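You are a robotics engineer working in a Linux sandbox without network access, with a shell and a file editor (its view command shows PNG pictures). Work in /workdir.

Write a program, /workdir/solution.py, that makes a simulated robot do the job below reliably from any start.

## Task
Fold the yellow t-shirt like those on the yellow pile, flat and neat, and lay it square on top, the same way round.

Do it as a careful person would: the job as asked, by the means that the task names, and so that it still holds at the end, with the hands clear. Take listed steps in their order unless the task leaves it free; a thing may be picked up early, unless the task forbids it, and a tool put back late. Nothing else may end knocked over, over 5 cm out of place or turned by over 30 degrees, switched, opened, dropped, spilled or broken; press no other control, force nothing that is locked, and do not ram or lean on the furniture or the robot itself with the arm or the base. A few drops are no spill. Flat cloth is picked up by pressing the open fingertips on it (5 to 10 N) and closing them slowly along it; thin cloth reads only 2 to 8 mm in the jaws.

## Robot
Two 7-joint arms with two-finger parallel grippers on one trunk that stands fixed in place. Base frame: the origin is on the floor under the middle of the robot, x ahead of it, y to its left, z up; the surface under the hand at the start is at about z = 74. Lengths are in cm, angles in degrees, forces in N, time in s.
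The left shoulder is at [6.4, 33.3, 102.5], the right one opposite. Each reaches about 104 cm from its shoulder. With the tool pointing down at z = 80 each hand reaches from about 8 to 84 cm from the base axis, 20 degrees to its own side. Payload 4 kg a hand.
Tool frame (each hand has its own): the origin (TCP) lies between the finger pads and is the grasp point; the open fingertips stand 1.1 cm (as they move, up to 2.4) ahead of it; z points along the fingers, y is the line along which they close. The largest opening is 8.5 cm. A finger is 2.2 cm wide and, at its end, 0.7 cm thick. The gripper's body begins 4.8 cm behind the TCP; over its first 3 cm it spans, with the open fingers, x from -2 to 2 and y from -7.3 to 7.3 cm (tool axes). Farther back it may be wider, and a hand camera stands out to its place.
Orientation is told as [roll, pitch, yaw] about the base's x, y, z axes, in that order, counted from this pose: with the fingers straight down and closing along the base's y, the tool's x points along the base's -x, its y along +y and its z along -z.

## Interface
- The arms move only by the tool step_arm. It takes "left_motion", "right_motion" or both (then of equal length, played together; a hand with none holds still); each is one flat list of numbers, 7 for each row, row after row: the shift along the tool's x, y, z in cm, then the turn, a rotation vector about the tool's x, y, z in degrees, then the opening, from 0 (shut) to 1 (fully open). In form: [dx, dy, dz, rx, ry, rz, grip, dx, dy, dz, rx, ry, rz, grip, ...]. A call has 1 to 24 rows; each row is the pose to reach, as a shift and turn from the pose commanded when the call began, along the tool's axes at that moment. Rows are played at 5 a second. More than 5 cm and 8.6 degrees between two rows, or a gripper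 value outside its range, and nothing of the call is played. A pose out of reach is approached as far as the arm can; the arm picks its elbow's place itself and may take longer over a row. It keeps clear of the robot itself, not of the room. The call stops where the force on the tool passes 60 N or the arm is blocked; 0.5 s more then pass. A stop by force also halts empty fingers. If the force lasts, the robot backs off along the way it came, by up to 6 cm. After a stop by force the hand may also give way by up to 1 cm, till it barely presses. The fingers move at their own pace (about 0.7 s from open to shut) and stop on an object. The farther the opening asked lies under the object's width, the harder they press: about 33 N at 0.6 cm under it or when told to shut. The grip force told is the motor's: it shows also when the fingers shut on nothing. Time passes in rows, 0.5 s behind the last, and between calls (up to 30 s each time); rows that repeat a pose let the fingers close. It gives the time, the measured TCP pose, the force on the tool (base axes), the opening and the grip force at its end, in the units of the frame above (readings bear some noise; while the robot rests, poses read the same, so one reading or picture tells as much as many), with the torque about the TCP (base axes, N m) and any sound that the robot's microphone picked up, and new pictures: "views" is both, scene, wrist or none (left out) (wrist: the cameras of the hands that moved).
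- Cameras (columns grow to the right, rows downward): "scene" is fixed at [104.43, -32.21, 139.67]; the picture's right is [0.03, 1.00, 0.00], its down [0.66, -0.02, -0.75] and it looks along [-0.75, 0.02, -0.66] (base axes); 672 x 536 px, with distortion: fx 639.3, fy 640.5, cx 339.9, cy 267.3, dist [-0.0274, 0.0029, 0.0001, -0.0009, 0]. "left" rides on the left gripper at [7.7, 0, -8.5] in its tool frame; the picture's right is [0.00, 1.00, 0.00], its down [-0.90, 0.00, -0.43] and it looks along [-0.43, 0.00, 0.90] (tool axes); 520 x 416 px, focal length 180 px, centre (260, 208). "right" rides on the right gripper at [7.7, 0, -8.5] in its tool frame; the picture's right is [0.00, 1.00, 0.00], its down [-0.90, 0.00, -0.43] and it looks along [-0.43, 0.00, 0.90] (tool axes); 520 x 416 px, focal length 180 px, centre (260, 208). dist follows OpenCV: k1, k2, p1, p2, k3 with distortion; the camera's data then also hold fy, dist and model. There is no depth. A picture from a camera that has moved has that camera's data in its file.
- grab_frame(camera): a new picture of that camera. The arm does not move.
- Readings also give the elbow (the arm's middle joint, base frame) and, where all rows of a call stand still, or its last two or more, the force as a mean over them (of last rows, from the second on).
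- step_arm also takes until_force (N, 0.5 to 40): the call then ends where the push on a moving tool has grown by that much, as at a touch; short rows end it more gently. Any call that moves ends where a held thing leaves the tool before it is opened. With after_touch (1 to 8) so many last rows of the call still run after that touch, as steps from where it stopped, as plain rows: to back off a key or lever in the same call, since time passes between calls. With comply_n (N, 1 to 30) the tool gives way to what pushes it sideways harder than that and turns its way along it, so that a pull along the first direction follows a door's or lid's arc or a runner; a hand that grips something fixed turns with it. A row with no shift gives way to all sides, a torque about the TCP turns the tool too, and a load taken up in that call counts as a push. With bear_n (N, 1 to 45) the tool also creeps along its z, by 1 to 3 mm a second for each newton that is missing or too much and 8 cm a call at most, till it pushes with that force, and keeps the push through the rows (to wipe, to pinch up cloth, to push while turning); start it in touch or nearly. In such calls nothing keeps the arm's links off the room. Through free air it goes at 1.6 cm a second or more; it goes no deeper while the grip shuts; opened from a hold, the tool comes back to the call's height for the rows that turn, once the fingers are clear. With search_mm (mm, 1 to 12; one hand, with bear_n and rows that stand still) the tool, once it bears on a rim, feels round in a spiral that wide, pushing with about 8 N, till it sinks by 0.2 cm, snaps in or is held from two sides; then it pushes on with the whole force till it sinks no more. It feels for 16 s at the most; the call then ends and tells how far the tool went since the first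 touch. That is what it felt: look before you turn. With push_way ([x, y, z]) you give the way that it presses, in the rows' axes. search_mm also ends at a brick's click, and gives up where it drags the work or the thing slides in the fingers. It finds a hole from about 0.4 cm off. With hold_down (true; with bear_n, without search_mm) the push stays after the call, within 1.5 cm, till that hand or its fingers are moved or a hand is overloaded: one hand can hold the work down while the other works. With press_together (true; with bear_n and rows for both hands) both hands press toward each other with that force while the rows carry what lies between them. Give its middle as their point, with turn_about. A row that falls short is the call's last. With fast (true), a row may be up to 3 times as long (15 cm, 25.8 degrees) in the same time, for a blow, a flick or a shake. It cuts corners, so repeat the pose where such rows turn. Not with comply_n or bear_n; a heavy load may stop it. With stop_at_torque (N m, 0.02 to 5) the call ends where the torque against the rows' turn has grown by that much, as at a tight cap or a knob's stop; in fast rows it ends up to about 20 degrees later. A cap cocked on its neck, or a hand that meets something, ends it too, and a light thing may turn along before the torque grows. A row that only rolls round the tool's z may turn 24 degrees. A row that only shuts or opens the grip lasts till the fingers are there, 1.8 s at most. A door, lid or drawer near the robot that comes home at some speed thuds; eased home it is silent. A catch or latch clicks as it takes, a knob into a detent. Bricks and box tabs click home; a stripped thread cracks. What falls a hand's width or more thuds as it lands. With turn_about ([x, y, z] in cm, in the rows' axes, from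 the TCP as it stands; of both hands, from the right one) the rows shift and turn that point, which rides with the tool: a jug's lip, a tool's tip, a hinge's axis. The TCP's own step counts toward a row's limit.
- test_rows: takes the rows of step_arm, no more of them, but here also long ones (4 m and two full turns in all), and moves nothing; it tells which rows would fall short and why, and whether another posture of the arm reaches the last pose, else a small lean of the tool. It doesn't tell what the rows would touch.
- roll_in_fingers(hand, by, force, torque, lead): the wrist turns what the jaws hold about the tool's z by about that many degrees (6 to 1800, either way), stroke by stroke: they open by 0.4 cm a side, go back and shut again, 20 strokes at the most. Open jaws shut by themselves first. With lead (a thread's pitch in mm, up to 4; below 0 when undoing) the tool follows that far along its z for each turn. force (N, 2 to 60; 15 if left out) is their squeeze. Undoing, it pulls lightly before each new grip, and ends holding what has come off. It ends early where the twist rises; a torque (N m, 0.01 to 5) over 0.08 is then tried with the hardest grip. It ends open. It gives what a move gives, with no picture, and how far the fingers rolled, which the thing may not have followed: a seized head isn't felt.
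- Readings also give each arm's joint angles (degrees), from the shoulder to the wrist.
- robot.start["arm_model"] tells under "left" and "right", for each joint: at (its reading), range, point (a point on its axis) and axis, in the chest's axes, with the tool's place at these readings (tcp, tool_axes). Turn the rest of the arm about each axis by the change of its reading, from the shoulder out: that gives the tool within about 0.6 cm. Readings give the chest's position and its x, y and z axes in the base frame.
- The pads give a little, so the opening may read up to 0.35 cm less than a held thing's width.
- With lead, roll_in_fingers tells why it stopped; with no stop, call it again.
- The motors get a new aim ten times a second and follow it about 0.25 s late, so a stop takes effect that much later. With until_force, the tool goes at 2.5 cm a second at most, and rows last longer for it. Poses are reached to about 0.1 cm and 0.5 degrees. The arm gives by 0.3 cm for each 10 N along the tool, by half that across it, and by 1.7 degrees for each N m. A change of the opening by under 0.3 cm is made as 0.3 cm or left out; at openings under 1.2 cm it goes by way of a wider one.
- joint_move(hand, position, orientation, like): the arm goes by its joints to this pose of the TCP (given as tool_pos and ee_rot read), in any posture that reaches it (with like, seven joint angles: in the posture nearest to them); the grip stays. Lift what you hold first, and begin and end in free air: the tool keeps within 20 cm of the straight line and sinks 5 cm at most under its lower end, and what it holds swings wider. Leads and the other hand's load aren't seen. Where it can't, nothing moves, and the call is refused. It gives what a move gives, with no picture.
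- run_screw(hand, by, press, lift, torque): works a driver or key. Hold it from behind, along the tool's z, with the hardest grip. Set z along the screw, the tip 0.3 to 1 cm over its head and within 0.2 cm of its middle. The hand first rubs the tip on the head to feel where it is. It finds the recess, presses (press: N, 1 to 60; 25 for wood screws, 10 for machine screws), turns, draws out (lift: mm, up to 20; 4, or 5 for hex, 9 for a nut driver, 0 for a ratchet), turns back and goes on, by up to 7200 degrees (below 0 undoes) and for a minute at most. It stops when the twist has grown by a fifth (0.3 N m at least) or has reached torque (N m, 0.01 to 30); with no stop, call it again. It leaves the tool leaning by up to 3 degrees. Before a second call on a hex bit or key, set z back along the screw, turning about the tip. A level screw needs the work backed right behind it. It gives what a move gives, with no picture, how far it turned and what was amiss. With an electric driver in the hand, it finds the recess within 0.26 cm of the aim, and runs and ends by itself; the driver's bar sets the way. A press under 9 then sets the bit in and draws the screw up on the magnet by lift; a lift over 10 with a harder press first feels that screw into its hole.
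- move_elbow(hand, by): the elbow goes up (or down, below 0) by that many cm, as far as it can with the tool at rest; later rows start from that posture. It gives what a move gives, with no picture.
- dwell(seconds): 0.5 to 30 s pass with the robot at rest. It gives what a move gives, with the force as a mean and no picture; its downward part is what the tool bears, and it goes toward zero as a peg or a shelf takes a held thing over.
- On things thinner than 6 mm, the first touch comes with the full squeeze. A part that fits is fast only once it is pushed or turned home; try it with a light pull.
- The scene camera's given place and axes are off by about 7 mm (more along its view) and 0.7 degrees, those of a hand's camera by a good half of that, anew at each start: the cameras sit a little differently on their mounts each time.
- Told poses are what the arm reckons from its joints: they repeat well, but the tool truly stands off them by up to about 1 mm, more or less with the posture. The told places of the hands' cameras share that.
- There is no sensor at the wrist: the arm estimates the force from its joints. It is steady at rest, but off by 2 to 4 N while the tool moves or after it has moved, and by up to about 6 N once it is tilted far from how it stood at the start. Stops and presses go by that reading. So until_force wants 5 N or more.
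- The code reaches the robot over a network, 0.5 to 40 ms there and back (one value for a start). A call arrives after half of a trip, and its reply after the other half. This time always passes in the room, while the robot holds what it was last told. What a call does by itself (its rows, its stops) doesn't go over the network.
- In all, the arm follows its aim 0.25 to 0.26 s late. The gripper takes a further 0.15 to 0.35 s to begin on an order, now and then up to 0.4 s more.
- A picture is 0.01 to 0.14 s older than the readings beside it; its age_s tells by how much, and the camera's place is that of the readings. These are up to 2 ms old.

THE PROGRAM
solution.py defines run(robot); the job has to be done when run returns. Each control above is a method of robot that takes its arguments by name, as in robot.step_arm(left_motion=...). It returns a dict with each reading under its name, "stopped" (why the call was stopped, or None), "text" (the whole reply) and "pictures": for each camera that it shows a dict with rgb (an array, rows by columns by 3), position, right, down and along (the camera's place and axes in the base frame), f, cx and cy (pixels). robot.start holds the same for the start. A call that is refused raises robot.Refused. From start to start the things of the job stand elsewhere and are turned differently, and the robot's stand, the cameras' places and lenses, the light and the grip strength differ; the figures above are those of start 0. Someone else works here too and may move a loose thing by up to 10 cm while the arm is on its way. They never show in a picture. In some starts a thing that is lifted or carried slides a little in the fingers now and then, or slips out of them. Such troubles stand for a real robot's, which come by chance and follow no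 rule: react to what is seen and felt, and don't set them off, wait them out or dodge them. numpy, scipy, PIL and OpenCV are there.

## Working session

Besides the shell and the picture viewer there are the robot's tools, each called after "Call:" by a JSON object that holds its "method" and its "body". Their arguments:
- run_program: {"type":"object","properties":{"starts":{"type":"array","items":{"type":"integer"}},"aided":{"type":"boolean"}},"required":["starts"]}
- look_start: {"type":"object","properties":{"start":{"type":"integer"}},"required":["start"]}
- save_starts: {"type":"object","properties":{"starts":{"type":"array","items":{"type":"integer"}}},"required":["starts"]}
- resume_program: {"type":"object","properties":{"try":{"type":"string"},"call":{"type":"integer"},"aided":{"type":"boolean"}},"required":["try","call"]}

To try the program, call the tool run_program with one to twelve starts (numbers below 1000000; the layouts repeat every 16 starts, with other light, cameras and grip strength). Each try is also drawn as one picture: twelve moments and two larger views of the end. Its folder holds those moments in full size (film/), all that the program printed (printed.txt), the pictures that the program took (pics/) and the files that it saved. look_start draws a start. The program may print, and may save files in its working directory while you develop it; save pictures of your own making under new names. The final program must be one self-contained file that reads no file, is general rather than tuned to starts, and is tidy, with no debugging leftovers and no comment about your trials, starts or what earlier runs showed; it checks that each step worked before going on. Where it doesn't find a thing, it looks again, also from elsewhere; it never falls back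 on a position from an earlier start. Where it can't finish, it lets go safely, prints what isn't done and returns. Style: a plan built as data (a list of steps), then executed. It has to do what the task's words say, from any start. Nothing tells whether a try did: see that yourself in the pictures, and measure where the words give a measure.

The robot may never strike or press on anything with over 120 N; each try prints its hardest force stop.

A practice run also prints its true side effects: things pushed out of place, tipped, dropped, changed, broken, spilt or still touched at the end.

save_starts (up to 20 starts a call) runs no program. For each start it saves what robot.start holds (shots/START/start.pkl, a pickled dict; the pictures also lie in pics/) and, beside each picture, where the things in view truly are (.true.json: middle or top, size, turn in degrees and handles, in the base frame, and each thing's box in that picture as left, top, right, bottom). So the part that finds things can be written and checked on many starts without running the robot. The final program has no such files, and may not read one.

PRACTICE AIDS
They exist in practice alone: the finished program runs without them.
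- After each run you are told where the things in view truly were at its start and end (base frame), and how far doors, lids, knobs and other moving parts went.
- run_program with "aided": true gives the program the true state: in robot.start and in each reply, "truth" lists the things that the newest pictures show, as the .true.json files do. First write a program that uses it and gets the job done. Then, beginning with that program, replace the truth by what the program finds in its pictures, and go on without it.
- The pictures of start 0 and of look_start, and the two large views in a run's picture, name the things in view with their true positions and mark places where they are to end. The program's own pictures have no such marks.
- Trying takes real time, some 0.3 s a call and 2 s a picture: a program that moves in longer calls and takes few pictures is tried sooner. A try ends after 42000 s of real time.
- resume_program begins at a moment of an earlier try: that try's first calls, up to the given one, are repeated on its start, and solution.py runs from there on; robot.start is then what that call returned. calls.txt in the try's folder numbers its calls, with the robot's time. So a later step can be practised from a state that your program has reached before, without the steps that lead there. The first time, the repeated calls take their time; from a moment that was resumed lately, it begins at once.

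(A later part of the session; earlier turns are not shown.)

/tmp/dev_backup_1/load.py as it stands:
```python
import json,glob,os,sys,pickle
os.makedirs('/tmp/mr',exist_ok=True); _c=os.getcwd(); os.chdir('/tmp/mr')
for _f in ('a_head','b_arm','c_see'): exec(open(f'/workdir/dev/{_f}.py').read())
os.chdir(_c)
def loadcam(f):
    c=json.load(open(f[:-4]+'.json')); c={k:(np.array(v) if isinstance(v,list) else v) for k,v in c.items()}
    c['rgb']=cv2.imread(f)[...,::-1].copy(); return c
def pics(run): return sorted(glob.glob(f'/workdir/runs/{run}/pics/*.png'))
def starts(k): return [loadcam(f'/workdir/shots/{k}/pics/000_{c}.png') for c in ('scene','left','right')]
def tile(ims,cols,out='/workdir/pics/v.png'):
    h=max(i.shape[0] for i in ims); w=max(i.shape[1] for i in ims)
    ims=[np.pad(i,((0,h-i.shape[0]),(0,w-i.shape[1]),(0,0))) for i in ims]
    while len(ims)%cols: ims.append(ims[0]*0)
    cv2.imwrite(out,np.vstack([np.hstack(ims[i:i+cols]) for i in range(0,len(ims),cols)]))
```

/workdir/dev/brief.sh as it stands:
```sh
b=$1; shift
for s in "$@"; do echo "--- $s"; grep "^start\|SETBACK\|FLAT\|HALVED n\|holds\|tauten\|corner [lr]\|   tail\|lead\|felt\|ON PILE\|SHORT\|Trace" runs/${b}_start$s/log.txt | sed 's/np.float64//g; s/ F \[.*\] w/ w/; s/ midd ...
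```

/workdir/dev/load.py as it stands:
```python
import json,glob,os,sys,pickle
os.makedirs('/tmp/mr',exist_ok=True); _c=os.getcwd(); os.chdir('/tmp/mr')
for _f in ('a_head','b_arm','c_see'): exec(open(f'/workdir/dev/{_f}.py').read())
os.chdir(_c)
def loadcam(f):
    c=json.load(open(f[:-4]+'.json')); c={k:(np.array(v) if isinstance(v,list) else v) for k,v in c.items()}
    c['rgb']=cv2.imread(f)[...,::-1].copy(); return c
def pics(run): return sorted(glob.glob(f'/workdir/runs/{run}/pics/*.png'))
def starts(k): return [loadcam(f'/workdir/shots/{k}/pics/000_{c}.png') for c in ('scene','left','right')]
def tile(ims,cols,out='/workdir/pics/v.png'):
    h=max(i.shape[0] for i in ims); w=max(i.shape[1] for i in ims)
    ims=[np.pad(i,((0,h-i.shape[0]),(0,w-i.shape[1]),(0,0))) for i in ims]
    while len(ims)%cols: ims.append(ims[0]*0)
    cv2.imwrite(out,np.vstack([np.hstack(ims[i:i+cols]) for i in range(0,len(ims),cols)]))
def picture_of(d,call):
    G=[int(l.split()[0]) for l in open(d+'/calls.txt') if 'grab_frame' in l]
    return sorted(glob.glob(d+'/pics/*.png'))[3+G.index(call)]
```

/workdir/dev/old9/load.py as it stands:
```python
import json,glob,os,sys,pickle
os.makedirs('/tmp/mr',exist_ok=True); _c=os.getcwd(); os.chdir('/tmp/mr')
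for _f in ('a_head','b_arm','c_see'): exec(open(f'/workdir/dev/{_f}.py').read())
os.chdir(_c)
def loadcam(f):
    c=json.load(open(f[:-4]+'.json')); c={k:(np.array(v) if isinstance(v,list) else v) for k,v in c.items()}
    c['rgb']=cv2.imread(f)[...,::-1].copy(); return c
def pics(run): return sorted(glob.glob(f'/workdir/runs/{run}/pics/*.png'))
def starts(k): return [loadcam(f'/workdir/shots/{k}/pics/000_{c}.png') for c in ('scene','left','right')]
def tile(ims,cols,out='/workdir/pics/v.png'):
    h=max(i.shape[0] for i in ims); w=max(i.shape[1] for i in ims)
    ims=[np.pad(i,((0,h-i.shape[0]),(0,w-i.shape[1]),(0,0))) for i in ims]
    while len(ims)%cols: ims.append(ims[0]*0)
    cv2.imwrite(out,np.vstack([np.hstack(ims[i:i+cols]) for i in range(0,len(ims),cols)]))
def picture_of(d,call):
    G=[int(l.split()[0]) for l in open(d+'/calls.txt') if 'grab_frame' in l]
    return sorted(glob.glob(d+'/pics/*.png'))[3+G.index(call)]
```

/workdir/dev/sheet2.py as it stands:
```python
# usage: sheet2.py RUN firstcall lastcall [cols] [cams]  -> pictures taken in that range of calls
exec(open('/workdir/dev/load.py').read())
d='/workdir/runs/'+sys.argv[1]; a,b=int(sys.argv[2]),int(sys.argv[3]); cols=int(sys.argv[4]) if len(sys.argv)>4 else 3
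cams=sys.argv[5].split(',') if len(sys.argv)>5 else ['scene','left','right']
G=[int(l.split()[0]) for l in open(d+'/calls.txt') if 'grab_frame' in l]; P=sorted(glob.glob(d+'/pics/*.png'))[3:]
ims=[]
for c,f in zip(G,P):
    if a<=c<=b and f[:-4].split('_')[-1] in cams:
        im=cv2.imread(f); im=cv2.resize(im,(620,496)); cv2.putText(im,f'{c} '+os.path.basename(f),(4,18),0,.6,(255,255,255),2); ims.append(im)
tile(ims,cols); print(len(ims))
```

```bash
cd /workdir; for s in 34 35 36 37 39 40 41 42 43 44 46 47; do echo "--- $s"; grep "tauten\|   pinch\|SETBACK" runs/012_start$s/log.txt | sed 's/np.float64//g; s/ at \[[^]]*\]//; s/ touch.* width/ width/' | cut -c1-150; done
```

```text
--- 34
   pinch right head 13 lean 0 shift 0.0 width 0.33 t=49.5
   pinch left head -41 lean 24 shift 0.0 width 0.18 t=75.8
   pinch right head -13 lean 0 shift 0.0 width 0.22 t=99.0
   tauten 42.9 -> 48.6 taut False F [-0.1, 0.2, -1.2] [4.6, 4.9, -0.6] w 0.18 0.22
   pinch left head -50 lean 22 shift 0.0 width 0.48 t=126.9
   tauten 34.5 -> 40.9 taut True F [2.6, -0.1, -1.1] [-0.3, 5.6, -2.6] w 0.48 0.22
   SETBACK the shirt does not come to lie flat
   pinch right head -1 lean 20 shift 0.0 width 0.15 t=160.3
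   pinch right head -1 lean 20 shift 0.0 width 0.44 t=169.7
   pinch left head -48 lean 16 shift 0.0 width 0.22 t=195.5
   pinch right head -11 lean -0 shift 0.0 width 0.41 t=224.1
   SETBACK the shirt's far end is out of reach
   SETBACK the shirt's far end is out of reach
   pinch left head -41 lean 30 shift 0.0 width 0.22 t=265.8
   tauten 34.7 -> 40.9 taut True F [-1.9, 0.1, -2.0] [5.7, 4.4, -1.8] w 0.22 0.41
   pinch right head -14 lean -0 shift 0.0 width 0.44 t=293.5
   tauten 28.8 -> 36.8 taut True F [1.1, -2.8, -0.3] [2.4, 5.4, 0.6] w 0.22 0.48
   SETBACK the shirt does not come to lie flat
   pinch right head -16 lean 0 shift 0.0 width 0.41 t=335.8
   pinch left head -40 lean 31 shift 0.0 width 0.37 t=363.6
   tauten 37.2 -> 47.5 taut True F [-2.6, -1.3, -1.0] [5.1, 4.3, -1.2] w 0.44 0.44
   pinch left head -51 lean 34 shift 0.0 width 0.37 t=393.6
   tauten 27.0 -> 35.7 taut True F [4.8, -2.5, -0.8] [-2.9, 6.6, -0.7] w 0.37 0.44
   SETBACK the shirt does not come to lie flat
--- 35
   pinch right head 3 lean 0 shift 0.0 width 0.52 t=55.2
   pinch left head -38 lean 29 shift 0.0 width 0.24 t=81.8
   pinch right head -4 lean -4 shift 0.0 width 0.52 t=104.8
   tauten 44.7 -> 48.9 taut False F [1.0, -3.1, -0.2] [1.0, 1.2, -0.5] w 0.24 0.52
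   pinch left head -55 lean 23 shift 0.0 width 0.32 t=134.1
   tauten 37.1 -> 44.8 taut True F [5.3, -5.1, -0.6] [-3.7, 3.6, -0.7] w 0.32 0.44
   SETBACK the shirt does not lie open
   pinch right head 20 lean -0 shift 0.0 width 0.4 t=171.7
   pinch left head -40 lean 26 shift 0.0 width 0.28 t=199.7
   pinch right head 0 lean -0 shift 0.0 width 0.44 t=226.7
   tauten 37.5 -> 48.7 taut False F [-1.4, -2.8, 0.2] [1.9, 2.3, -0.1] w 0.28 0.44
   pinch left head -53 lean 40 shift 0.0 width 0.48 t=258.5
   tauten 28.0 -> 34.8 taut True F [4.5, -3.4, -0.5] [-2.0, 2.3, -1.1] w 0.48 0.36
   pinch left head -26 lean 22 shift 1.5 width 0.44 t=292.9
   pinch right head 19 lean 32 shift 0.3 width 0.52 t=292.9
   tauten 21.1 -> 25.8 taut True F [-1.0, -2.3, -1.6] [1.0, 0.8, -1.0] w 0.48 0.28
   pinch left head -45 lean 18 shift 0.5 width 0.4 t=330.5
   pinch right head -46 lean 0 shift 0.5 width 0.36 t=330.5
   tauten 26.6 -> 32.6 taut True F [0.8, -1.9, -1.4] [-0.7, -0.8, 0.0] w 0.0 0.36
   SETBACK the cloth has slipped from the fingers
   SETBACK the shirt does not lie open
   pinch right head -3 lean 0 shift 0.0 width 0.32 t=362.9
   pinch left head -38 lean 24 shift 0.0 width 0.28 t=389.8
   pinch right head -8 lean 0 shift 0.0 width 0.56 t=412.2
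--- 36
   SETBACK stopped in row 6 (right hand): the held thing left the tool; the commanded pose is now the measured one
   pinch right head -25 lean -0 shift 0.0 width 0.24 t=74.5
   pinch left head -39 lean 40 shift 0.0 width 0.44 t=103.4
   pinch right head -19 lean 0 shift 0.0 width 0.28 t=126.4
   tauten 44.2 -> 48.9 taut False F [-3.4, -2.0, 1.7] [0.3, 3.1, -2.3] w 0.48 0.28
   pinch left head -60 lean 34 shift 0.0 width 0.32 t=155.7
   tauten 36.2 -> 43.1 taut True F [2.2, -2.1, -0.6] [-4.2, 3.2, -2.5] w 0.32 0.28
   SETBACK the shirt does not lie open
   pinch right head 17 lean -0 shift 0.0 width 0.64 t=193.9
   pinch left head -45 lean 46 shift 0.0 width 0.52 t=221.4
   pinch right head -13 lean -0 shift 0.0 width 0.28 t=245.3
   tauten 40.6 -> 48.7 taut False F [-3.7, -2.1, 0.7] [0.8, 4.2, -4.0] w 0.32 0.28
   pinch left head -54 lean 44 shift 0.0 width 0.28 t=279.1
   tauten 27.9 -> 35.2 taut True F [-0.2, -2.9, -0.9] [-4.2, 4.1, -3.2] w 0.28 0.28
   pinch left head -79 lean 40 shift 1.4 width 0.32 t=310.9
   pinch right head 48 lean -2 shift 1.4 width 0.48 t=310.9
   tauten 26.0 -> 31.5 taut True F [0.2, 2.9, 0.1] [-3.5, 0.2, -1.3] w 0.32 0.4
   SETBACK an arm fell short
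   pinch left head -41 lean 43 shift 0.0 width 0.44 t=352.1
   pinch right head -21 lean 0 shift 0.0 width 0.36 t=375.6
--- 37
   pinch right head -7 lean 1 shift 0.0 width 0.36 t=51.6
   pinch left head -45 lean 32 shift 0.0 width 0.4 t=69.8
   tauten 33.6 -> 45.1 taut False F [-2.7, -0.9, 1.1] [4.3, 2.2, 0.6] w 0.44 0.4
   pinch right head -11 lean 0 shift 0.0 width 0.23 t=96.5
   tauten 24.7 -> 28.7 taut True F [-2.6, -1.0, -0.4] [2.9, 0.8, 0.4] w 0.4 0.23
   pinch left head -30 lean 30 shift 0.3 width 0.27 t=130.5
   pinch right head -30 lean 10 shift 0.3 width 0.36 t=130.5
   tauten 26.9 -> 32.9 taut True F [1.5, 2.0, -0.8] [0.2, -1.0, -1.3] w 0.27 0.0
   SETBACK the cloth has slipped from the fingers
   SETBACK the shirt does not lie open
   pinch right head -20 lean -0 shift 0.0 width 0.27 t=157.9
   pinch left head -38 lean 30 shift 0.0 width 0.36 t=181.7
   pinch right head -15 lean 0 shift 0.0 width 0.21 t=200.4
   tauten 39.3 -> 48.7 taut False F [-2.2, -0.3, -0.8] [2.8, 0.1, 0.5] w 0.32 0.23
   pinch left head -58 lean 43 shift 0.0 width 0.23 t=226.0
   tauten 31.1 -> 42.3 taut True F [4.6, 0.0, 1.6] [-5.0, -0.6, -0.6] w 0.23 0.21
   SETBACK the shirt does not lie open
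   pinch right head 11 lean 0 shift 0.0 width 0.21 t=265.2
   pinch left head -39 lean 36 shift 0.0 width 0.21 t=288.6
   pinch right head -21 lean 0 shift 0.0 width 0.32 t=311.4
   tauten 42.6 -> 49.0 taut False F [-1.9, 0.3, -1.2] [0.3, -1.1, 0.1] w 0.21 0.32
   pinch left head -60 lean 24 shift 0.0 width 0.32 t=335.4
   tauten 40.5 -> 46.0 taut True F [2.2, -0.9, -0.5] [-4.6, 2.9, 1.3] w 0.32 0.32
   SETBACK the shirt does not come to lie flat
   pinch right head 12 lean 1 shift 0.0 width 0.32 t=372.4
   pinch left head -40 lean 34 shift 0.0 width 0.36 t=391.0
--- 39
   pinch right head 2 lean 0 shift 0.0 width 0.2 t=45.0
   pinch left head -42 lean 36 shift 0.0 width 0.27 t=64.7
   tauten 38.3 -> 48.4 taut False F [-4.9, -1.9, 1.2] [3.8, 2.2, 0.2] w 0.27 0.2
   pinch right head -3 lean 40 shift 0.0 width 0.27 t=95.9
   tauten 18.4 -> 23.2 taut True F [-3.8, -4.7, -0.8] [3.8, 2.0, -3.7] w 0.27 0.27
   pinch left head -54 lean 40 shift 1.0 width 0.37 t=132.6
   pinch right head -38 lean 32 shift 0.6 width 0.44 t=132.6
   tauten 26.0 -> 33.6 taut True F [-1.1, -0.4, -0.8] [2.7, -3.7, -3.6] w 0.37 0.0
   SETBACK the cloth has slipped from the fingers
   pinch right head -24 lean -0 shift 0.0 width 0.27 t=158.0
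   SETBACK the shirt's far end is out of reach
   SETBACK the shirt's far end is out of reach
   SETBACK the shirt's far end is out of reach
   pinch right head 4 lean 26 shift 0.0 width 0.37 t=228.0
   pinch left head -43 lean 44 shift 0.0 width 0.37 t=252.8
   pinch right head -18 lean -0 shift 0.0 width 0.37 t=276.8
   tauten 39.7 -> 46.9 taut True F [-5.0, -1.9, 1.0] [1.5, 2.6, -1.0] w 0.37 0.37
   SETBACK no second hold shows within reach
   pinch left head -41 lean 50 shift 0.0 width 0.31 t=318.5
   tauten 40.2 -> 46.8 taut True F [-5.6, 0.8, 0.1] [2.0, -1.0, 0.4] w 0.31 0.37
   SETBACK an arm fell short
   pinch left head -29 lean 46 shift 0.0 width 0.54 t=364.6
   tauten 42.7 -> 48.5 taut False F [-5.4, -2.7, 0.9] [2.0, 1.1, -0.1] w 0.37 0.37
   pinch left head -54 lean 33 shift 0.0 width 0.37 t=394.3
   tauten 34.3 -> 40.7 taut True F [1.3, -2.0, -0.1] [-2.5, 2.0, -2.7] w 0.37 0.37
   SETBACK the shirt does not come to lie flat
--- 40
   pinch right head 49 lean 29 shift 0.0 width 0.44 t=63.1
   pinch left head -47 lean 24 shift 0.0 width 0.31 t=87.2
   tauten 35.1 -> 46.3 taut True F [-5.8, -1.1, -1.7] [4.9, -2.8, 0.7] w 0.31 0.27
   pinch right head 37 lean 19 shift 0.0 width 0.31 t=119.7
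   tauten 23.6 -> 28.7 taut True F [-4.5, -3.9, 0.0] [4.4, 1.3, 0.6] w 0.31 0.31
   pinch left head -54 lean 40 shift 1.5 width 0.37 t=155.8
   pinch right head 43 lean 34 shift 1.4 width 0.31 t=155.8
   tauten 23.6 -> 32.3 taut True F [-0.7, -2.9, 0.1] [-1.8, 1.8, -1.3] w 0.37 0.31
   pinch left head -74 lean 20 shift 0.5 width 0.37 t=189.8
   pinch right head 85 lean 24 shift 0.0 width 0.31 t=189.8
   tauten 26.9 -> 29.9 taut True F [-1.3, -3.0, -1.4] [-2.8, 1.2, -0.9] w 0.37 0.31
   pinch left head -1 lean 40 shift 0.0 width 0.51 t=224.3
   pinch right head -1 lean 18 shift 0.0 width 0.71 t=224.3
   SETBACK stopped in row 8 (left hand): the held thing left the tool; the commanded pose is now the measured one
   pinch left head -20 lean 6 shift 0.0 width 0.31 t=260.8
   pinch right head 38 lean -0 shift 0.0 width 0.37 t=285.4
   pinch left head -25 lean 38 shift 0.0 width 0.37 t=310.4
   tauten 43.6 -> 49.0 taut False F [-2.1, 0.6, -0.8] [1.7, -2.0, -0.2] w 0.37 0.37
   pinch right head 47 lean 20 shift 0.0 width 0.51 t=345.6
   tauten 38.1 -> 46.1 taut True F [-1.5, 0.6, 0.0] [0.4, -1.3, -1.7] w 0.37 0.0
   SETBACK the cloth has slipped from the fingers
   pinch right head 32 lean 0 shift 0.0 width 0.41 t=373.9
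   tauten 44.3 -> 48.9 taut False F [-2.4, -0.2, -0.2] [2.4, 0.3, -0.2] w 0.37 0.41
   pinch right head 47 lean 20 shift 0.0 width 0.48 t=405.0
   tauten 37.6 -> 46.8 taut True F [-0.2, -0.2, -0.4] [0.0, -1.5, -1.2] w 0.0 0.48
   SETBACK the cloth has slipped from the fingers
--- 41
   pinch right head -3 lean -0 shift 0.0 width 0.33 t=77.1
   pinch left head -45 lean 32 shift 0.0 width 0.28 t=100.2
   tauten 33.2 -> 42.6 taut True F [-3.1, -2.7, -2.1] [0.7, 1.1, -0.2] w 0.28 0.33
   pinch right head 26 lean 40 shift 0.0 width 0.25 t=131.1
   tauten 11.9 -> 14.9 taut True F [-2.2, -3.6, -2.2] [1.8, 3.2, 0.3] w 0.28 0.25
   SETBACK the shirt does not lie open
   pinch right head -26 lean -0 shift 0.0 width 0.33 t=171.8
   pinch left head -32 lean 46 shift 0.0 width 0.25 t=196.7
   tauten 37.8 -> 42.4 taut True F [-3.8, -2.8, -1.3] [0.5, 2.7, 0.3] w 0.28 0.33
   pinch right head -7 lean 0 shift 0.0 width 0.35 t=226.4
   tauten 24.9 -> 32.7 taut True F [-1.9, -5.2, -0.3] [0.2, 3.7, 1.0] w 0.28 0.35
   SETBACK the shirt does not lie open
   pinch right head -7 lean 26 shift 0.0 width 0.35 t=265.5
   pinch left head -45 lean 30 shift 0.0 width 0.35 t=291.7
   pinch right head -19 lean 0 shift 0.0 width 0.28 t=314.4
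   tauten 41.8 -> 48.5 taut False F [-3.3, -5.8, -2.9] [1.0, 2.6, 0.1] w 0.33 0.28
   pinch left head -58 lean 38 shift 0.0 width 0.33 t=343.8
   tauten 34.1 -> 43.6 taut True F [2.5, -5.0, -0.1] [-6.6, 2.4, -0.5] w 0.33 0.28
   SETBACK the shirt does not lie open
   pinch right head 14 lean 0 shift 0.0 width 0.35 t=383.4
--- 42
   pinch right head 36 lean -0 shift 0.0 width 0.24 t=30.8
   pinch left head -24 lean 0 shift 0.0 width 0.24 t=53.5
   pinch right head 9 lean -0 shift 0.0 width 0.41 t=76.0
   tauten 41.2 -> 48.6 taut False F [-1.5, -5.3, -0.9] [1.4, 4.1, 1.8] w 0.24 0.44
   pinch left head -33 lean 7 shift 0.0 width 0.48 t=103.9
   tauten 31.6 -> 38.9 taut True F [2.4, -3.6, -0.7] [-1.9, 1.5, -1.6] w 0.48 0.44
   SETBACK the shirt does not come to lie flat
   pinch right head 24 lean 39 shift 0.0 width 0.65 t=143.0
   pinch left head -35 lean -0 shift 0.0 width 0.44 t=167.2
   tauten 27.9 -> 39.6 taut False F [0.7, -4.4, 0.3] [0.4, 3.0, -0.2] w 0.48 0.48
   pinch left head -38 lean 10 shift 0.0 width 0.37 t=197.6
   tauten 27.3 -> 36.2 taut True F [3.5, -3.5, -1.4] [-2.8, 2.8, 0.1] w 0.2 0.48
   SETBACK the shirt does not lie open
   pinch right head 34 lean 8 shift 0.0 width 0.31 t=237.1
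   pinch left head -25 lean -0 shift 0.0 width 0.41 t=264.5
   pinch right head 8 lean 0 shift 0.0 width 0.41 t=287.2
   tauten 43.4 -> 48.9 taut False F [-0.1, -3.3, -2.5] [1.7, 1.2, 0.3] w 0.41 0.41
   pinch left head -36 lean 0 shift 0.0 width 0.31 t=313.0
   tauten 37.6 -> 45.0 taut True F [2.8, -3.3, -2.1] [-2.6, 1.7, 0.5] w 0.31 0.48
   SETBACK the shirt does not lie open
   pinch right head 39 lean 0 shift 0.0 width 0.41 t=355.3
   pinch left head -25 lean -0 shift 0.0 width 0.37 t=379.1
   pinch right head 10 lean -0 shift 0.0 width 0.31 t=401.7
--- 43
   pinch right head 14 lean 1 shift 0.0 width 0.28 t=43.8
   pinch left head -41 lean 24 shift 0.0 width 0.24 t=65.4
   tauten 35.2 -> 46.5 taut False F [-5.7, -3.2, -0.7] [5.9, 5.8, 0.3] w 0.24 0.28
   pinch right head -1 lean -0 shift 0.0 width 0.24 t=92.3
   tauten 26.3 -> 30.7 taut True F [-4.7, -3.3, -1.7] [3.5, 3.1, 0.4] w 0.24 0.24
   pinch left head -59 lean 30 shift 1.2 width 0.36 t=129.5
   pinch right head -53 lean 28 shift 1.3 width 0.36 t=129.5
   tauten 26.5 -> 31.3 taut True F [-1.8, 2.3, -0.6] [-1.2, 1.0, -1.0] w 0.0 0.36
   SETBACK the cloth has slipped from the fingers
   pinch right head 8 lean 0 shift 0.0 width 0.32 t=156.2
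   pinch left head -37 lean 34 shift 0.0 width 0.2 t=184.0
   pinch right head -15 lean -0 shift 0.0 width 0.44 t=202.2
   tauten 43.1 -> 48.8 taut False F [-5.3, -1.0, -0.5] [3.3, 4.9, -1.0] w 0.2 0.44
   SETBACK an arm fell short
   pinch left head -37 lean 32 shift 0.0 width 0.28 t=245.5
   tauten 41.7 -> 48.6 taut False F [-5.1, -0.8, -0.7] [2.7, 5.3, -0.6] w 0.28 0.44
   pinch left head -63 lean 45 shift 0.0 width 0.4 t=277.1
   tauten 26.0 -> 31.3 taut True F [0.9, -0.2, 1.2] [-0.3, 4.5, -1.4] w 0.4 0.44
   SETBACK the shirt does not lie open
   pinch right head 16 lean -0 shift 0.0 width 0.44 t=314.2
   pinch left head -40 lean 30 shift 0.0 width 0.52 t=340.7
   pinch right head -10 lean -0 shift 0.0 width 0.44 t=363.4
   tauten 40.9 -> 48.3 taut False F [-6.5, -2.2, 0.5] [3.8, 5.3, 0.2] w 0.52 0.48
   SETBACK an arm fell short
--- 44
   pinch right head 4 lean 0 shift 0.0 width 0.24 t=52.7
   pinch left head -41 lean 38 shift 0.0 width 0.2 t=69.5
   tauten 39.7 -> 47.8 taut True F [-1.4, -1.3, -1.9] [1.0, 2.1, -0.3] w 0.2 0.24
   pinch right head -9 lean -0 shift 0.0 width 0.28 t=94.9
   tauten 27.2 -> 31.1 taut True F [-0.9, -3.8, -0.1] [0.7, 4.3, -2.2] w 0.2 0.28
   pinch left head -54 lean 34 shift 0.2 width 0.72 t=128.9
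   pinch right head -54 lean 16 shift 0.3 width 0.2 t=128.9
   tauten 20.0 -> 34.0 taut False F [-0.8, -0.4, -1.5] [-2.1, 3.1, -0.1] w 0.72 0.2
   pinch left head -55 lean 26 shift 1.2 width 0.32 t=164.9
   pinch right head -55 lean -0 shift 1.2 width 0.52 t=164.9
   tauten 25.3 -> 31.1 taut True F [-1.0, 0.7, -0.8] [-0.9, 0.8, -1.8] w 0.32 0.0
   SETBACK the cloth has slipped from the fingers
   pinch right head 12 lean 0 shift 0.0 width 0.32 t=193.2
   pinch left head -42 lean 54 shift 0.0 width 0.32 t=215.8
   pinch right head -19 lean 0 shift 0.0 width 0.32 t=233.6
   tauten 43.5 -> 49.0 taut False F [-1.5, 0.7, 0.3] [0.5, 1.7, -1.3] w 0.32 0.32
   pinch left head -67 lean 44 shift 0.0 width 0.24 t=257.3
   tauten 31.1 -> 36.8 taut True F [0.7, -0.7, 0.8] [-5.0, 3.2, 0.9] w 0.24 0.32
   SETBACK the shirt does not lie open
   pinch right head 12 lean 1 shift 0.0 width 0.4 t=293.6
   pinch left head -40 lean 34 shift 0.0 width 0.32 t=315.0
   pinch right head -24 lean -0 shift 0.0 width 0.32 t=338.1
   tauten 44.3 -> 49.0 taut False F [-3.1, -0.6, 0.1] [-1.5, 1.5, -0.4] w 0.32 0.32
   SETBACK stopped in row 2 (left hand): the arm was blocked; the commanded pose is now the measured one
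   pinch left head -38 lean 34 shift 0.0 width 0.32 t=382.1
--- 46
   pinch right head -7 lean -0 shift 0.0 width 0.33 t=34.8
   pinch left head -44 lean 28 shift 0.0 width 0.53 t=56.8
   tauten 34.2 -> 45.8 taut False F [-1.3, -3.3, -1.1] [3.6, 3.4, 0.0] w 0.53 0.33
   pinch right head -10 lean 0 shift 0.0 width 0.33 t=87.6
   tauten 23.6 -> 26.7 taut True F [-0.4, -1.5, -0.4] [3.0, 2.7, 0.9] w 0.47 0.33
   SETBACK stopped in row 8 (left hand): the held thing left the tool; the commanded pose is now the measured one
   SETBACK the shirt's far end is out of reach
   pinch left head -41 lean 10 shift 0.0 width 0.4 t=136.7
   tauten 40.9 -> 48.8 taut False F [0.0, -2.2, -1.5] [0.5, 4.6, -0.4] w 0.45 0.25
   pinch right head -22 lean 0 shift 0.0 width 0.4 t=165.9
   tauten 35.1 -> 39.8 taut True F [-0.2, -2.6, -1.7] [1.3, 1.3, 2.1] w 0.35 0.45
   SETBACK the shirt does not come to lie flat
   pinch right head 1 lean 16 shift 0.0 width 0.53 t=202.1
   pinch left head -50 lean 38 shift 0.0 width 0.25 t=229.4
   pinch right head -19 lean -0 shift 0.0 width 0.45 t=257.5
   pinch left head -39 lean 50 shift 0.0 width 0.28 t=280.4
   tauten 42.2 -> 48.9 taut False F [-0.3, 1.1, -0.1] [4.1, 1.9, 0.7] w 0.28 0.4
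   pinch right head -22 lean -0 shift 0.0 width 0.33 t=310.7
   tauten 34.1 -> 36.5 taut True F [0.4, -1.8, -0.7] [1.5, 3.4, 1.0] w 0.28 0.33
   SETBACK the shirt does not come to lie flat
   pinch right head -4 lean 26 shift 0.0 width 0.45 t=348.4
   pinch left head -49 lean 33 shift 0.0 width 0.47 t=374.8
   pinch right head -9 lean 0 shift 0.0 width 0.55 t=401.1
   pinch left head -41 lean 50 shift 0.0 width 0.25 t=421.1
--- 47
   pinch right head 20 lean 10 shift 0.0 width 0.31 t=57.4
   pinch left head -37 lean 25 shift 0.0 width 0.41 t=80.5
   tauten 38.8 -> 47.0 taut True F [-2.9, -1.2, 0.9] [2.9, 3.5, 0.2] w 0.29 0.24
   pinch right head 9 lean 40 shift 0.0 width 0.19 t=113.7
   tauten 16.7 -> 21.0 taut True F [-1.5, 0.4, 1.1] [1.0, 1.1, 0.0] w 0.29 0.19
   pinch left head -70 lean 40 shift 1.1 width 0.05 t=143.1
   pinch right head -56 lean 30 shift 0.4 width 0.41 t=143.1
   pinch left head -71 lean 40 shift 1.1 width 0.31 t=151.9
   tauten 24.7 -> 29.1 taut True F [2.0, 0.2, 0.0] [-2.4, 2.6, -0.7] w 0.31 0.41
   pinch left head -45 lean 14 shift 0.9 width 0.29 t=185.1
   pinch right head -45 lean -0 shift 1.2 width 0.41 t=185.1
   tauten 26.0 -> 31.5 taut True F [3.0, -0.3, 0.2] [-2.3, 3.6, -0.6] w 0.29 0.41
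   pinch left head -34 lean 17 shift 0.7 width 0.36 t=217.3
   pinch right head -34 lean 4 shift 0.7 width 0.29 t=217.3
   tauten 26.9 -> 31.3 taut True F [2.8, -1.9, 0.3] [-1.1, 2.3, 1.2] w 0.36 0.29
   pinch left head -41 lean 20 shift 0.0 width 0.24 t=255.1
   pinch right head -41 lean -2 shift 0.0 width 0.72 t=255.1
```

```bash
cd /workdir; tail -c 6000 runs/012_start47/log.txt | cut -c1-420; cat runs/012_start47/printed.txt | tail -20; tail -5 runs/012_start47/calls.txt | cut -c1-300; ls runs/012_start47/film
```

```text
t True F [3.0, -0.3, 0.2] [-2.3, 3.6, -0.6] w 0.29 0.41
[85] laid, turn -11 t=199.2 
    l: [46.4, -32.3, 75.1] head -56 lean 10 roll -0 F[0.7, 0.3, 0.3] w0.29 q[57, 73, -5, 29, 6, 67, -4] 
    r: [63.4, -57.4, 74.9] head -56 lean -0 roll 0 F[0.3, 2.9, 0.1] w0.36 q[-11, 60, 28, 64, -28, 62, -16]
[88] t=203.7 FLAT top 0.49 max 1.4 low 0.90 wrinkles 0.13 area 1332 print 90 at [-0.1, 26.1] middle [0.6, 22.1] turn -4
   truth own [[-16.8, 1.2, 0.2], [12.8, 2.9, 0.3], [15.2, 33.9, 0.1], [-16.6, 33.2, 0.1]] neck [[-1.7, 43.5, 0.2]] corners [[14.0, 2.8, 1.3], [17.2, 38.3, 0.9], [-19.7, 36.4, 0.7], [-16.8, 1.2, 0.2]] {'centre': [71.4, -33.0, 74.4], 'top_z': 76.0, 'lies_open': 0.89}
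== fold the shirt in half t=203.7 call 89
   best frame cost 2.8
   HALVED at [1.7, 15.5] up 5
   pinch left at [63.7, -23.2, 74.6] head -34 lean 17 shift 0.7 touch (-0.07, 0.4) F -0.8 5.9 width 0.36 t=217.3
   pinch right at [78.0, -46.7, 74.4] head -34 lean 4 shift 0.7 touch (-0.03, -0.1) F -0.3 4.3 width 0.29 t=217.3
   tauten 26.9 -> 31.3 taut True F [2.8, -1.9, 0.3] [-1.1, 2.3, 1.2] w 0.36 0.29
[98] laid, turn -73 t=228.6 
    l: [67.6, -9.3, 75.5] head -104 lean 24 roll -0 F[-1.7, -1.1, 1.2] w0.31 q[15, 81, -53, 28, 30, 73, 72] 
    r: [47.9, -32.9, 75.2] head -90 lean -0 roll -0 F[3.1, 2.5, 0.5] w0.29 q[18, 40, 27, 112, -31, 35, -61]
== check the halved shirt t=231.1 call 100
   swing right [-15, 24, -31, 81, 15, 68, -12] -> [5.0, 21.0, 0.0, 81.9, 0.0, 66.9, -0.4]
     done [4, 21, 0, 81, 0, 67, 0] 236.3 None
[103] t=236.3 HALVED near 20.4 far [40.4, 41.2, 41.7, 39.7] sides [15.3, 16.9] crooked 0.10 wrinkles 0.23 print 92
   truth own [[-16.6, 39.4, 0.4], [12.8, 35.6, 0.4], [17.5, 32.5, 0.1], [-18.3, 31.7, 0.1]] neck [[-1.9, 41.7, 0.2]] corners [[15.6, 21.6, 1.2], [17.3, 37.4, 1.2], [-16.6, 39.4, 0.4], [-15.5, 21.1, 0.7]] {'centre': [63.2, -26.3, 74.8], 'top_z': 77.1, 'lies_open': 0.51}
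== bring the pile in reach of both hands t=236.3 call 104
[106] t=238.4 pile [39.9, -56.7] -78.0 expected [39.5, -56.7] size [17.8, 21.9] misfit 0.1 top 6.23 truth [([40.2, -55.7, 79.2], -79.0), ([40.3, -56.2, 77.1], -77.0), ([40.5, -55.4, 75.0], -79.0)]
== take the halved shirt t=238.4 call 107
[109] t=240.5 HALVED near 20.4 far [40.3, 41.3, 41.9, 39.8] sides [15.2, 16.9] crooked 0.11 wrinkles 0.19 print 92
   truth own [[-16.6, 39.3, 0.4], [12.8, 35.6, 0.4], [17.5, 32.5, 0.1], [-18.3, 31.6, 0.1]] neck [[-1.9, 41.7, 0.2]] corners [[15.7, 21.7, 1.2], [17.3, 37.4, 1.2], [-16.6, 39.3, 0.4], [-15.5, 21.1, 0.7]] {'centre': [63.2, -26.3, 74.8], 'top_z': 77.1, 'lies_open': 0.51}
   pinch left at [62.3, -16.4, 75.0] head -41 lean 20 shift 0.0 touch (-0.08, 1.9) F 0.2 5.2 width 0.24 t=255.1
   pinch right at [74.6, -27.2, 74.6] head -41 lean -2 shift 0.0 touch (-0.22, 2.0) F 0.0 5.6 width 0.72 t=255.1
== fold the shirt's sides onto the pile t=255.1 call 115
   held at [[-7.5, 23.1], [-7.5, 39.3]] middle 32.2
[119] zigzag t=260.0 
    l: [47.6, -46.5, 114.1] head -78 lean 58 roll 0 F[1.2, 1.4, -0.1] w0.24 q[50, 50, -18, 38, -8, 39, 27] 
    r: [50.9, -62.2, 114.1] head -78 lean 6 roll 0 F[-0.2, 0.4, 0.4] w0.67 q[-22, 30, 20, 45, -6, 101, -41]
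[123] zigzag t=263.6 
    l: [29.3, -50.0, 95.7] head -79 lean 39 roll 15 F[2.0, 0.8, -0.1] w0.24 q[62, 57, -16, 44, -9, 42, 12] 
    r: [32.8, -66.1, 95.7] head -78 lean 0 roll -0 F[1.1, 1.2, 0.5] w0.67 q[-36, 20, 21, 96, -8, 66, -19]
[127] zigzag t=267.2 
    l: [44.5, -46.8, 82.9] head -78 lean 36 roll 0 F[-0.4, 1.6, 1.6] w0.24 q[58, 70, -10, 35, -2, 42, 21] 
    r: [47.9, -62.8, 82.3] head -78 lean -2 roll 0 F[-0.5, 1.4, -0.6] w0.72 q[-26, 41, 17, 87, -15, 56, -30]
[127] laid, turn -37 t=267.2 
    l: [44.5, -46.8, 82.9] head -78 lean 36 roll 0 F[-0.4, 1.6, 1.6] w0.24 q[58, 70, -10, 35, -2, 42, 21] 
    r: [47.9, -62.8, 82.3] head -78 lean -2 roll 0 F[-0.5, 1.4, -0.6] w0.72 q[-26, 41, 17, 87, -15, 56, -30]
== pat the shirt flat t=270.3 call 129
[131] t=273.0 pile [39.3, -57.2] -77.1 expected [39.9, -56.7] size [17.8, 21.9] misfit 0.62 top 6.23 truth [([40.2, -55.7, 79.2], -79.0), ([40.3, -56.2, 77.1], -77.0), ([40.5, -55.4, 75.0], -79.0)]
[131] t=273.0 ON PILE x [-8.5, 9.1] y [-10.8, 11.2] half [9.4, 11.6] overhang -0.3 print off -1.0 0.6 wrinkles 0.47 overlap [0.6, 0.3]
   truth own [[0.7, 8.0, 6.4], [-0.7, 6.7, 6.4], [-1.1, 2.6, 6.3], [3.1, -0.8, 9.1]] neck [[-2.8, 10.3, 6.5]] corners [[7.5, 9.2, 8.0], [-8.8, 9.6, 7.4], [-7.0, -11.1, 8.0], [7.3, -8.6, 10.0]] {'centre': [39.8, -55.9, 82.0], 'top_z': 86.0, 'lies_open': 0.25}
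   felt [0.8, 0.8, 0.8, 0.9]
== check the shirt on the pile t=299.9 call 148
[150] t=301.1 pile [39.6, -58.0] -74.1 expected [39.9, -56.7] size [17.8, 21.9] misfit 0.62 top 6.23 truth [([40.2, -55.7, 79.2], -79.0), ([40.3, -56.2, 77.1], -77.0), ([40.5, -55.4, 75.0], -79.0)]
[150] t=301.1 ON PILE x [-8.5, 9.4] y [-10.7, 11.5] half [9.4, 11.6] overhang -0.0 print off -0.3 0.9 wrinkles 0.40 overlap [0.5, 1.2]
   truth own [[1.0, 8.0, 6.4], [-0.7, 6.6, 6.4], [-1.1, 2.6, 6.3], [3.5, -0.9, 8.1]] neck [[-2.2, 10.2, 6.2]] corners [[8.4, 9.0, 6.9], [-8.9, 9.7, 7.0], [-7.0, -11.2, 7.8], [8.6, -8.5, 7.2]] {'centre': [39.5, -56.0, 81.7], 'top_z': 84.7, 'lies_open': 0.26}
== put the pile back t=301.1 call 153
   push [-25.9, 2.9] from [27.5, -59.4] roll 0 lean 10
   swing right [-88, 11, -32, 116, -4, 51, 71] -> [-60.2, 8.2, 0.0, 117.1, 0.0, 51.7, 72.4]
     done [-66, 9, -7, 117, -11, 52, 78] 305.1 None
[160] pushed, blocked False t=323.4 
    l: [53.5, 11.7, 106.1] head -25 lean 12 roll 0 F[0.6, 0.7, 0.8] w8.47 q[30, 19, 8, 77, -4, 72, 3] 
    r: [55.9, -56.3, 75.3] head 12 lean 10 roll -0 F[-2.5, -0.3, 3.1] w4.51 q[-27, 46, 4, 94, -16, 34, 54]
   swing right [7, 29, 45, 76, -24, 74, 18] -> [-19.6, 25.1, 0.0, 75.0, 0.0, 69.5, 0.2]
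     done [-20, 25, 1, 75, 0, 70, 1] 328.7 None
[165] t=328.7 pile [65.4, -53.7] -78.5 expected [65.9, -54.2] size [17.8, 21.9] misfit 0.69 top 6.23 truth [([65.6, -52.9, 79.2], -77.0), ([65.8, -53.5, 77.1], -76.0), ([65.7, -52.7, 75.0], -76.0)]
END 328.7 []
The shirt lies folded on the pile.
162 324.4 s step_arm
163 326.0 s step_arm
164 328.7 s joint_move
165 328.8 s grab_frame
166 328.8 s grab_frame
00_0s.png
01_27s.png
02_57s.png
03_81s.png
04_105s.png
05_145s.png
06_185s.png
07_236s.png
08_260s.png
09_273s.png
10_323s.png
11_329s.png
```

View /workdir/runs/012_start47/film.png

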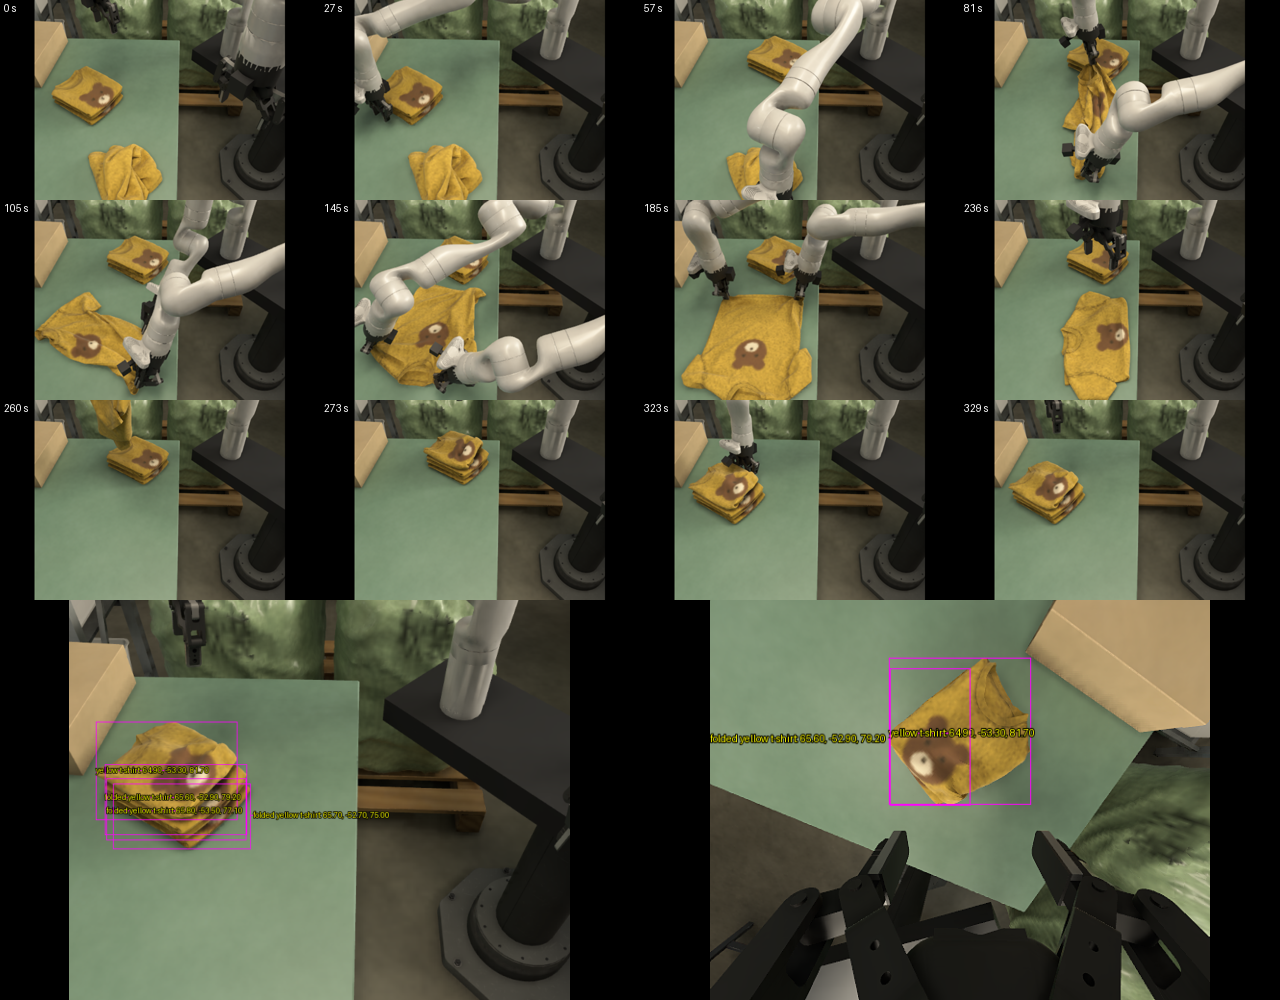

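```bash
cd /workdir; python3 - <<'E'
import cv2,glob,numpy as np
d='runs/012_start47'
G=[int(l.split()[0]) for l in open(d+'/calls.txt') if 'grab_frame' in l]; P=sorted(glob.glob(d+'/pics/*.png'))[3:]
for c,f in zip(G,P):
    if c>=115: print(c,f)
E
python3 dev/sheet2.py 012_start47 115 166 3 scene,right | tail -1
```

```text
115 runs/012_start47/pics/143_scene.png
117 runs/012_start47/pics/145_scene.png
118 runs/012_start47/pics/146_left.png
119 runs/012_start47/pics/147_right.png
121 runs/012_start47/pics/149_scene.png
122 runs/012_start47/pics/150_left.png
123 runs/012_start47/pics/151_right.png
125 runs/012_start47/pics/153_scene.png
126 runs/012_start47/pics/154_left.png
127 runs/012_start47/pics/155_right.png
129 runs/012_start47/pics/157_scene.png
131 runs/012_start47/pics/159_right.png
132 runs/012_start47/pics/160_scene.png
133 runs/012_start47/pics/161_left.png
148 runs/012_start47/pics/177_scene.png
150 runs/012_start47/pics/179_right.png
151 runs/012_start47/pics/180_scene.png
152 runs/012_start47/pics/181_left.png
153 runs/012_start47/pics/182_scene.png
161 runs/012_start47/pics/191_scene.png
165 runs/012_start47/pics/195_right.png
166 runs/012_start47/pics/196_scene.png
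17
```

```bash
cd /workdir; python3 - <<'E'
import cv2,glob,numpy as np
d='runs/012_start47/pics/'
def crop(f,c,r,s=4):
    im=cv2.imread(d+f); x,y=c
    im=im[max(0,y-r):y+r,max(0,x-r):x+r]
    return cv2.resize(im,(520,520),interpolation=cv2.INTER_CUBIC)
ims=[crop('001_scene.png' if 0 else sorted(glob.glob(d+'*scene.png'))[0].split('/')[-1],(145,255),120),crop('160_scene.png',(270,150),110),crop('180_scene.png',(270,150),110),crop('196_scene.png',(145,250),120),crop('159_right.png',(260,140),100),crop('179_right.png',(260,140),100)]
cv2.imwrite('pics/v.png',np.vstack([np.hstack(ims[:3]),np.hstack(ims[3:])]))
E
```

```text
(no output)
```

View /workdir/pics/v.png

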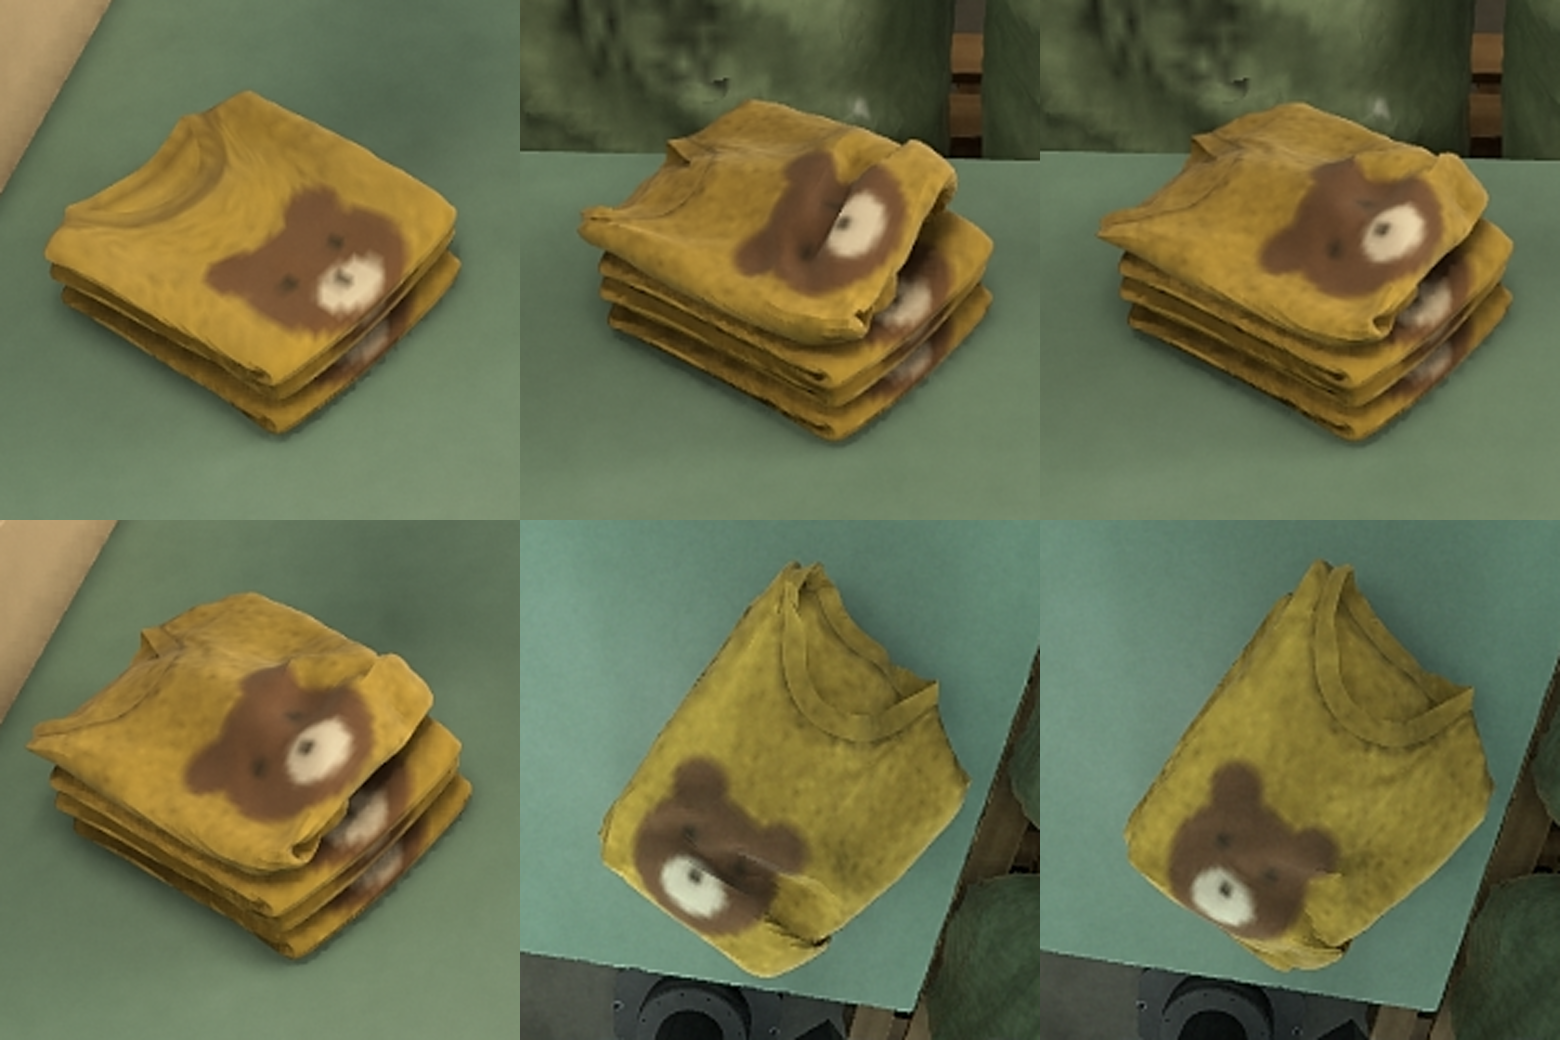

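```bash
cd /workdir; python3 dev/ann2.py 012 flat 7 0.85 34 35 36 37 39 40 41 42 43 44 46 47
```

```text
33
```

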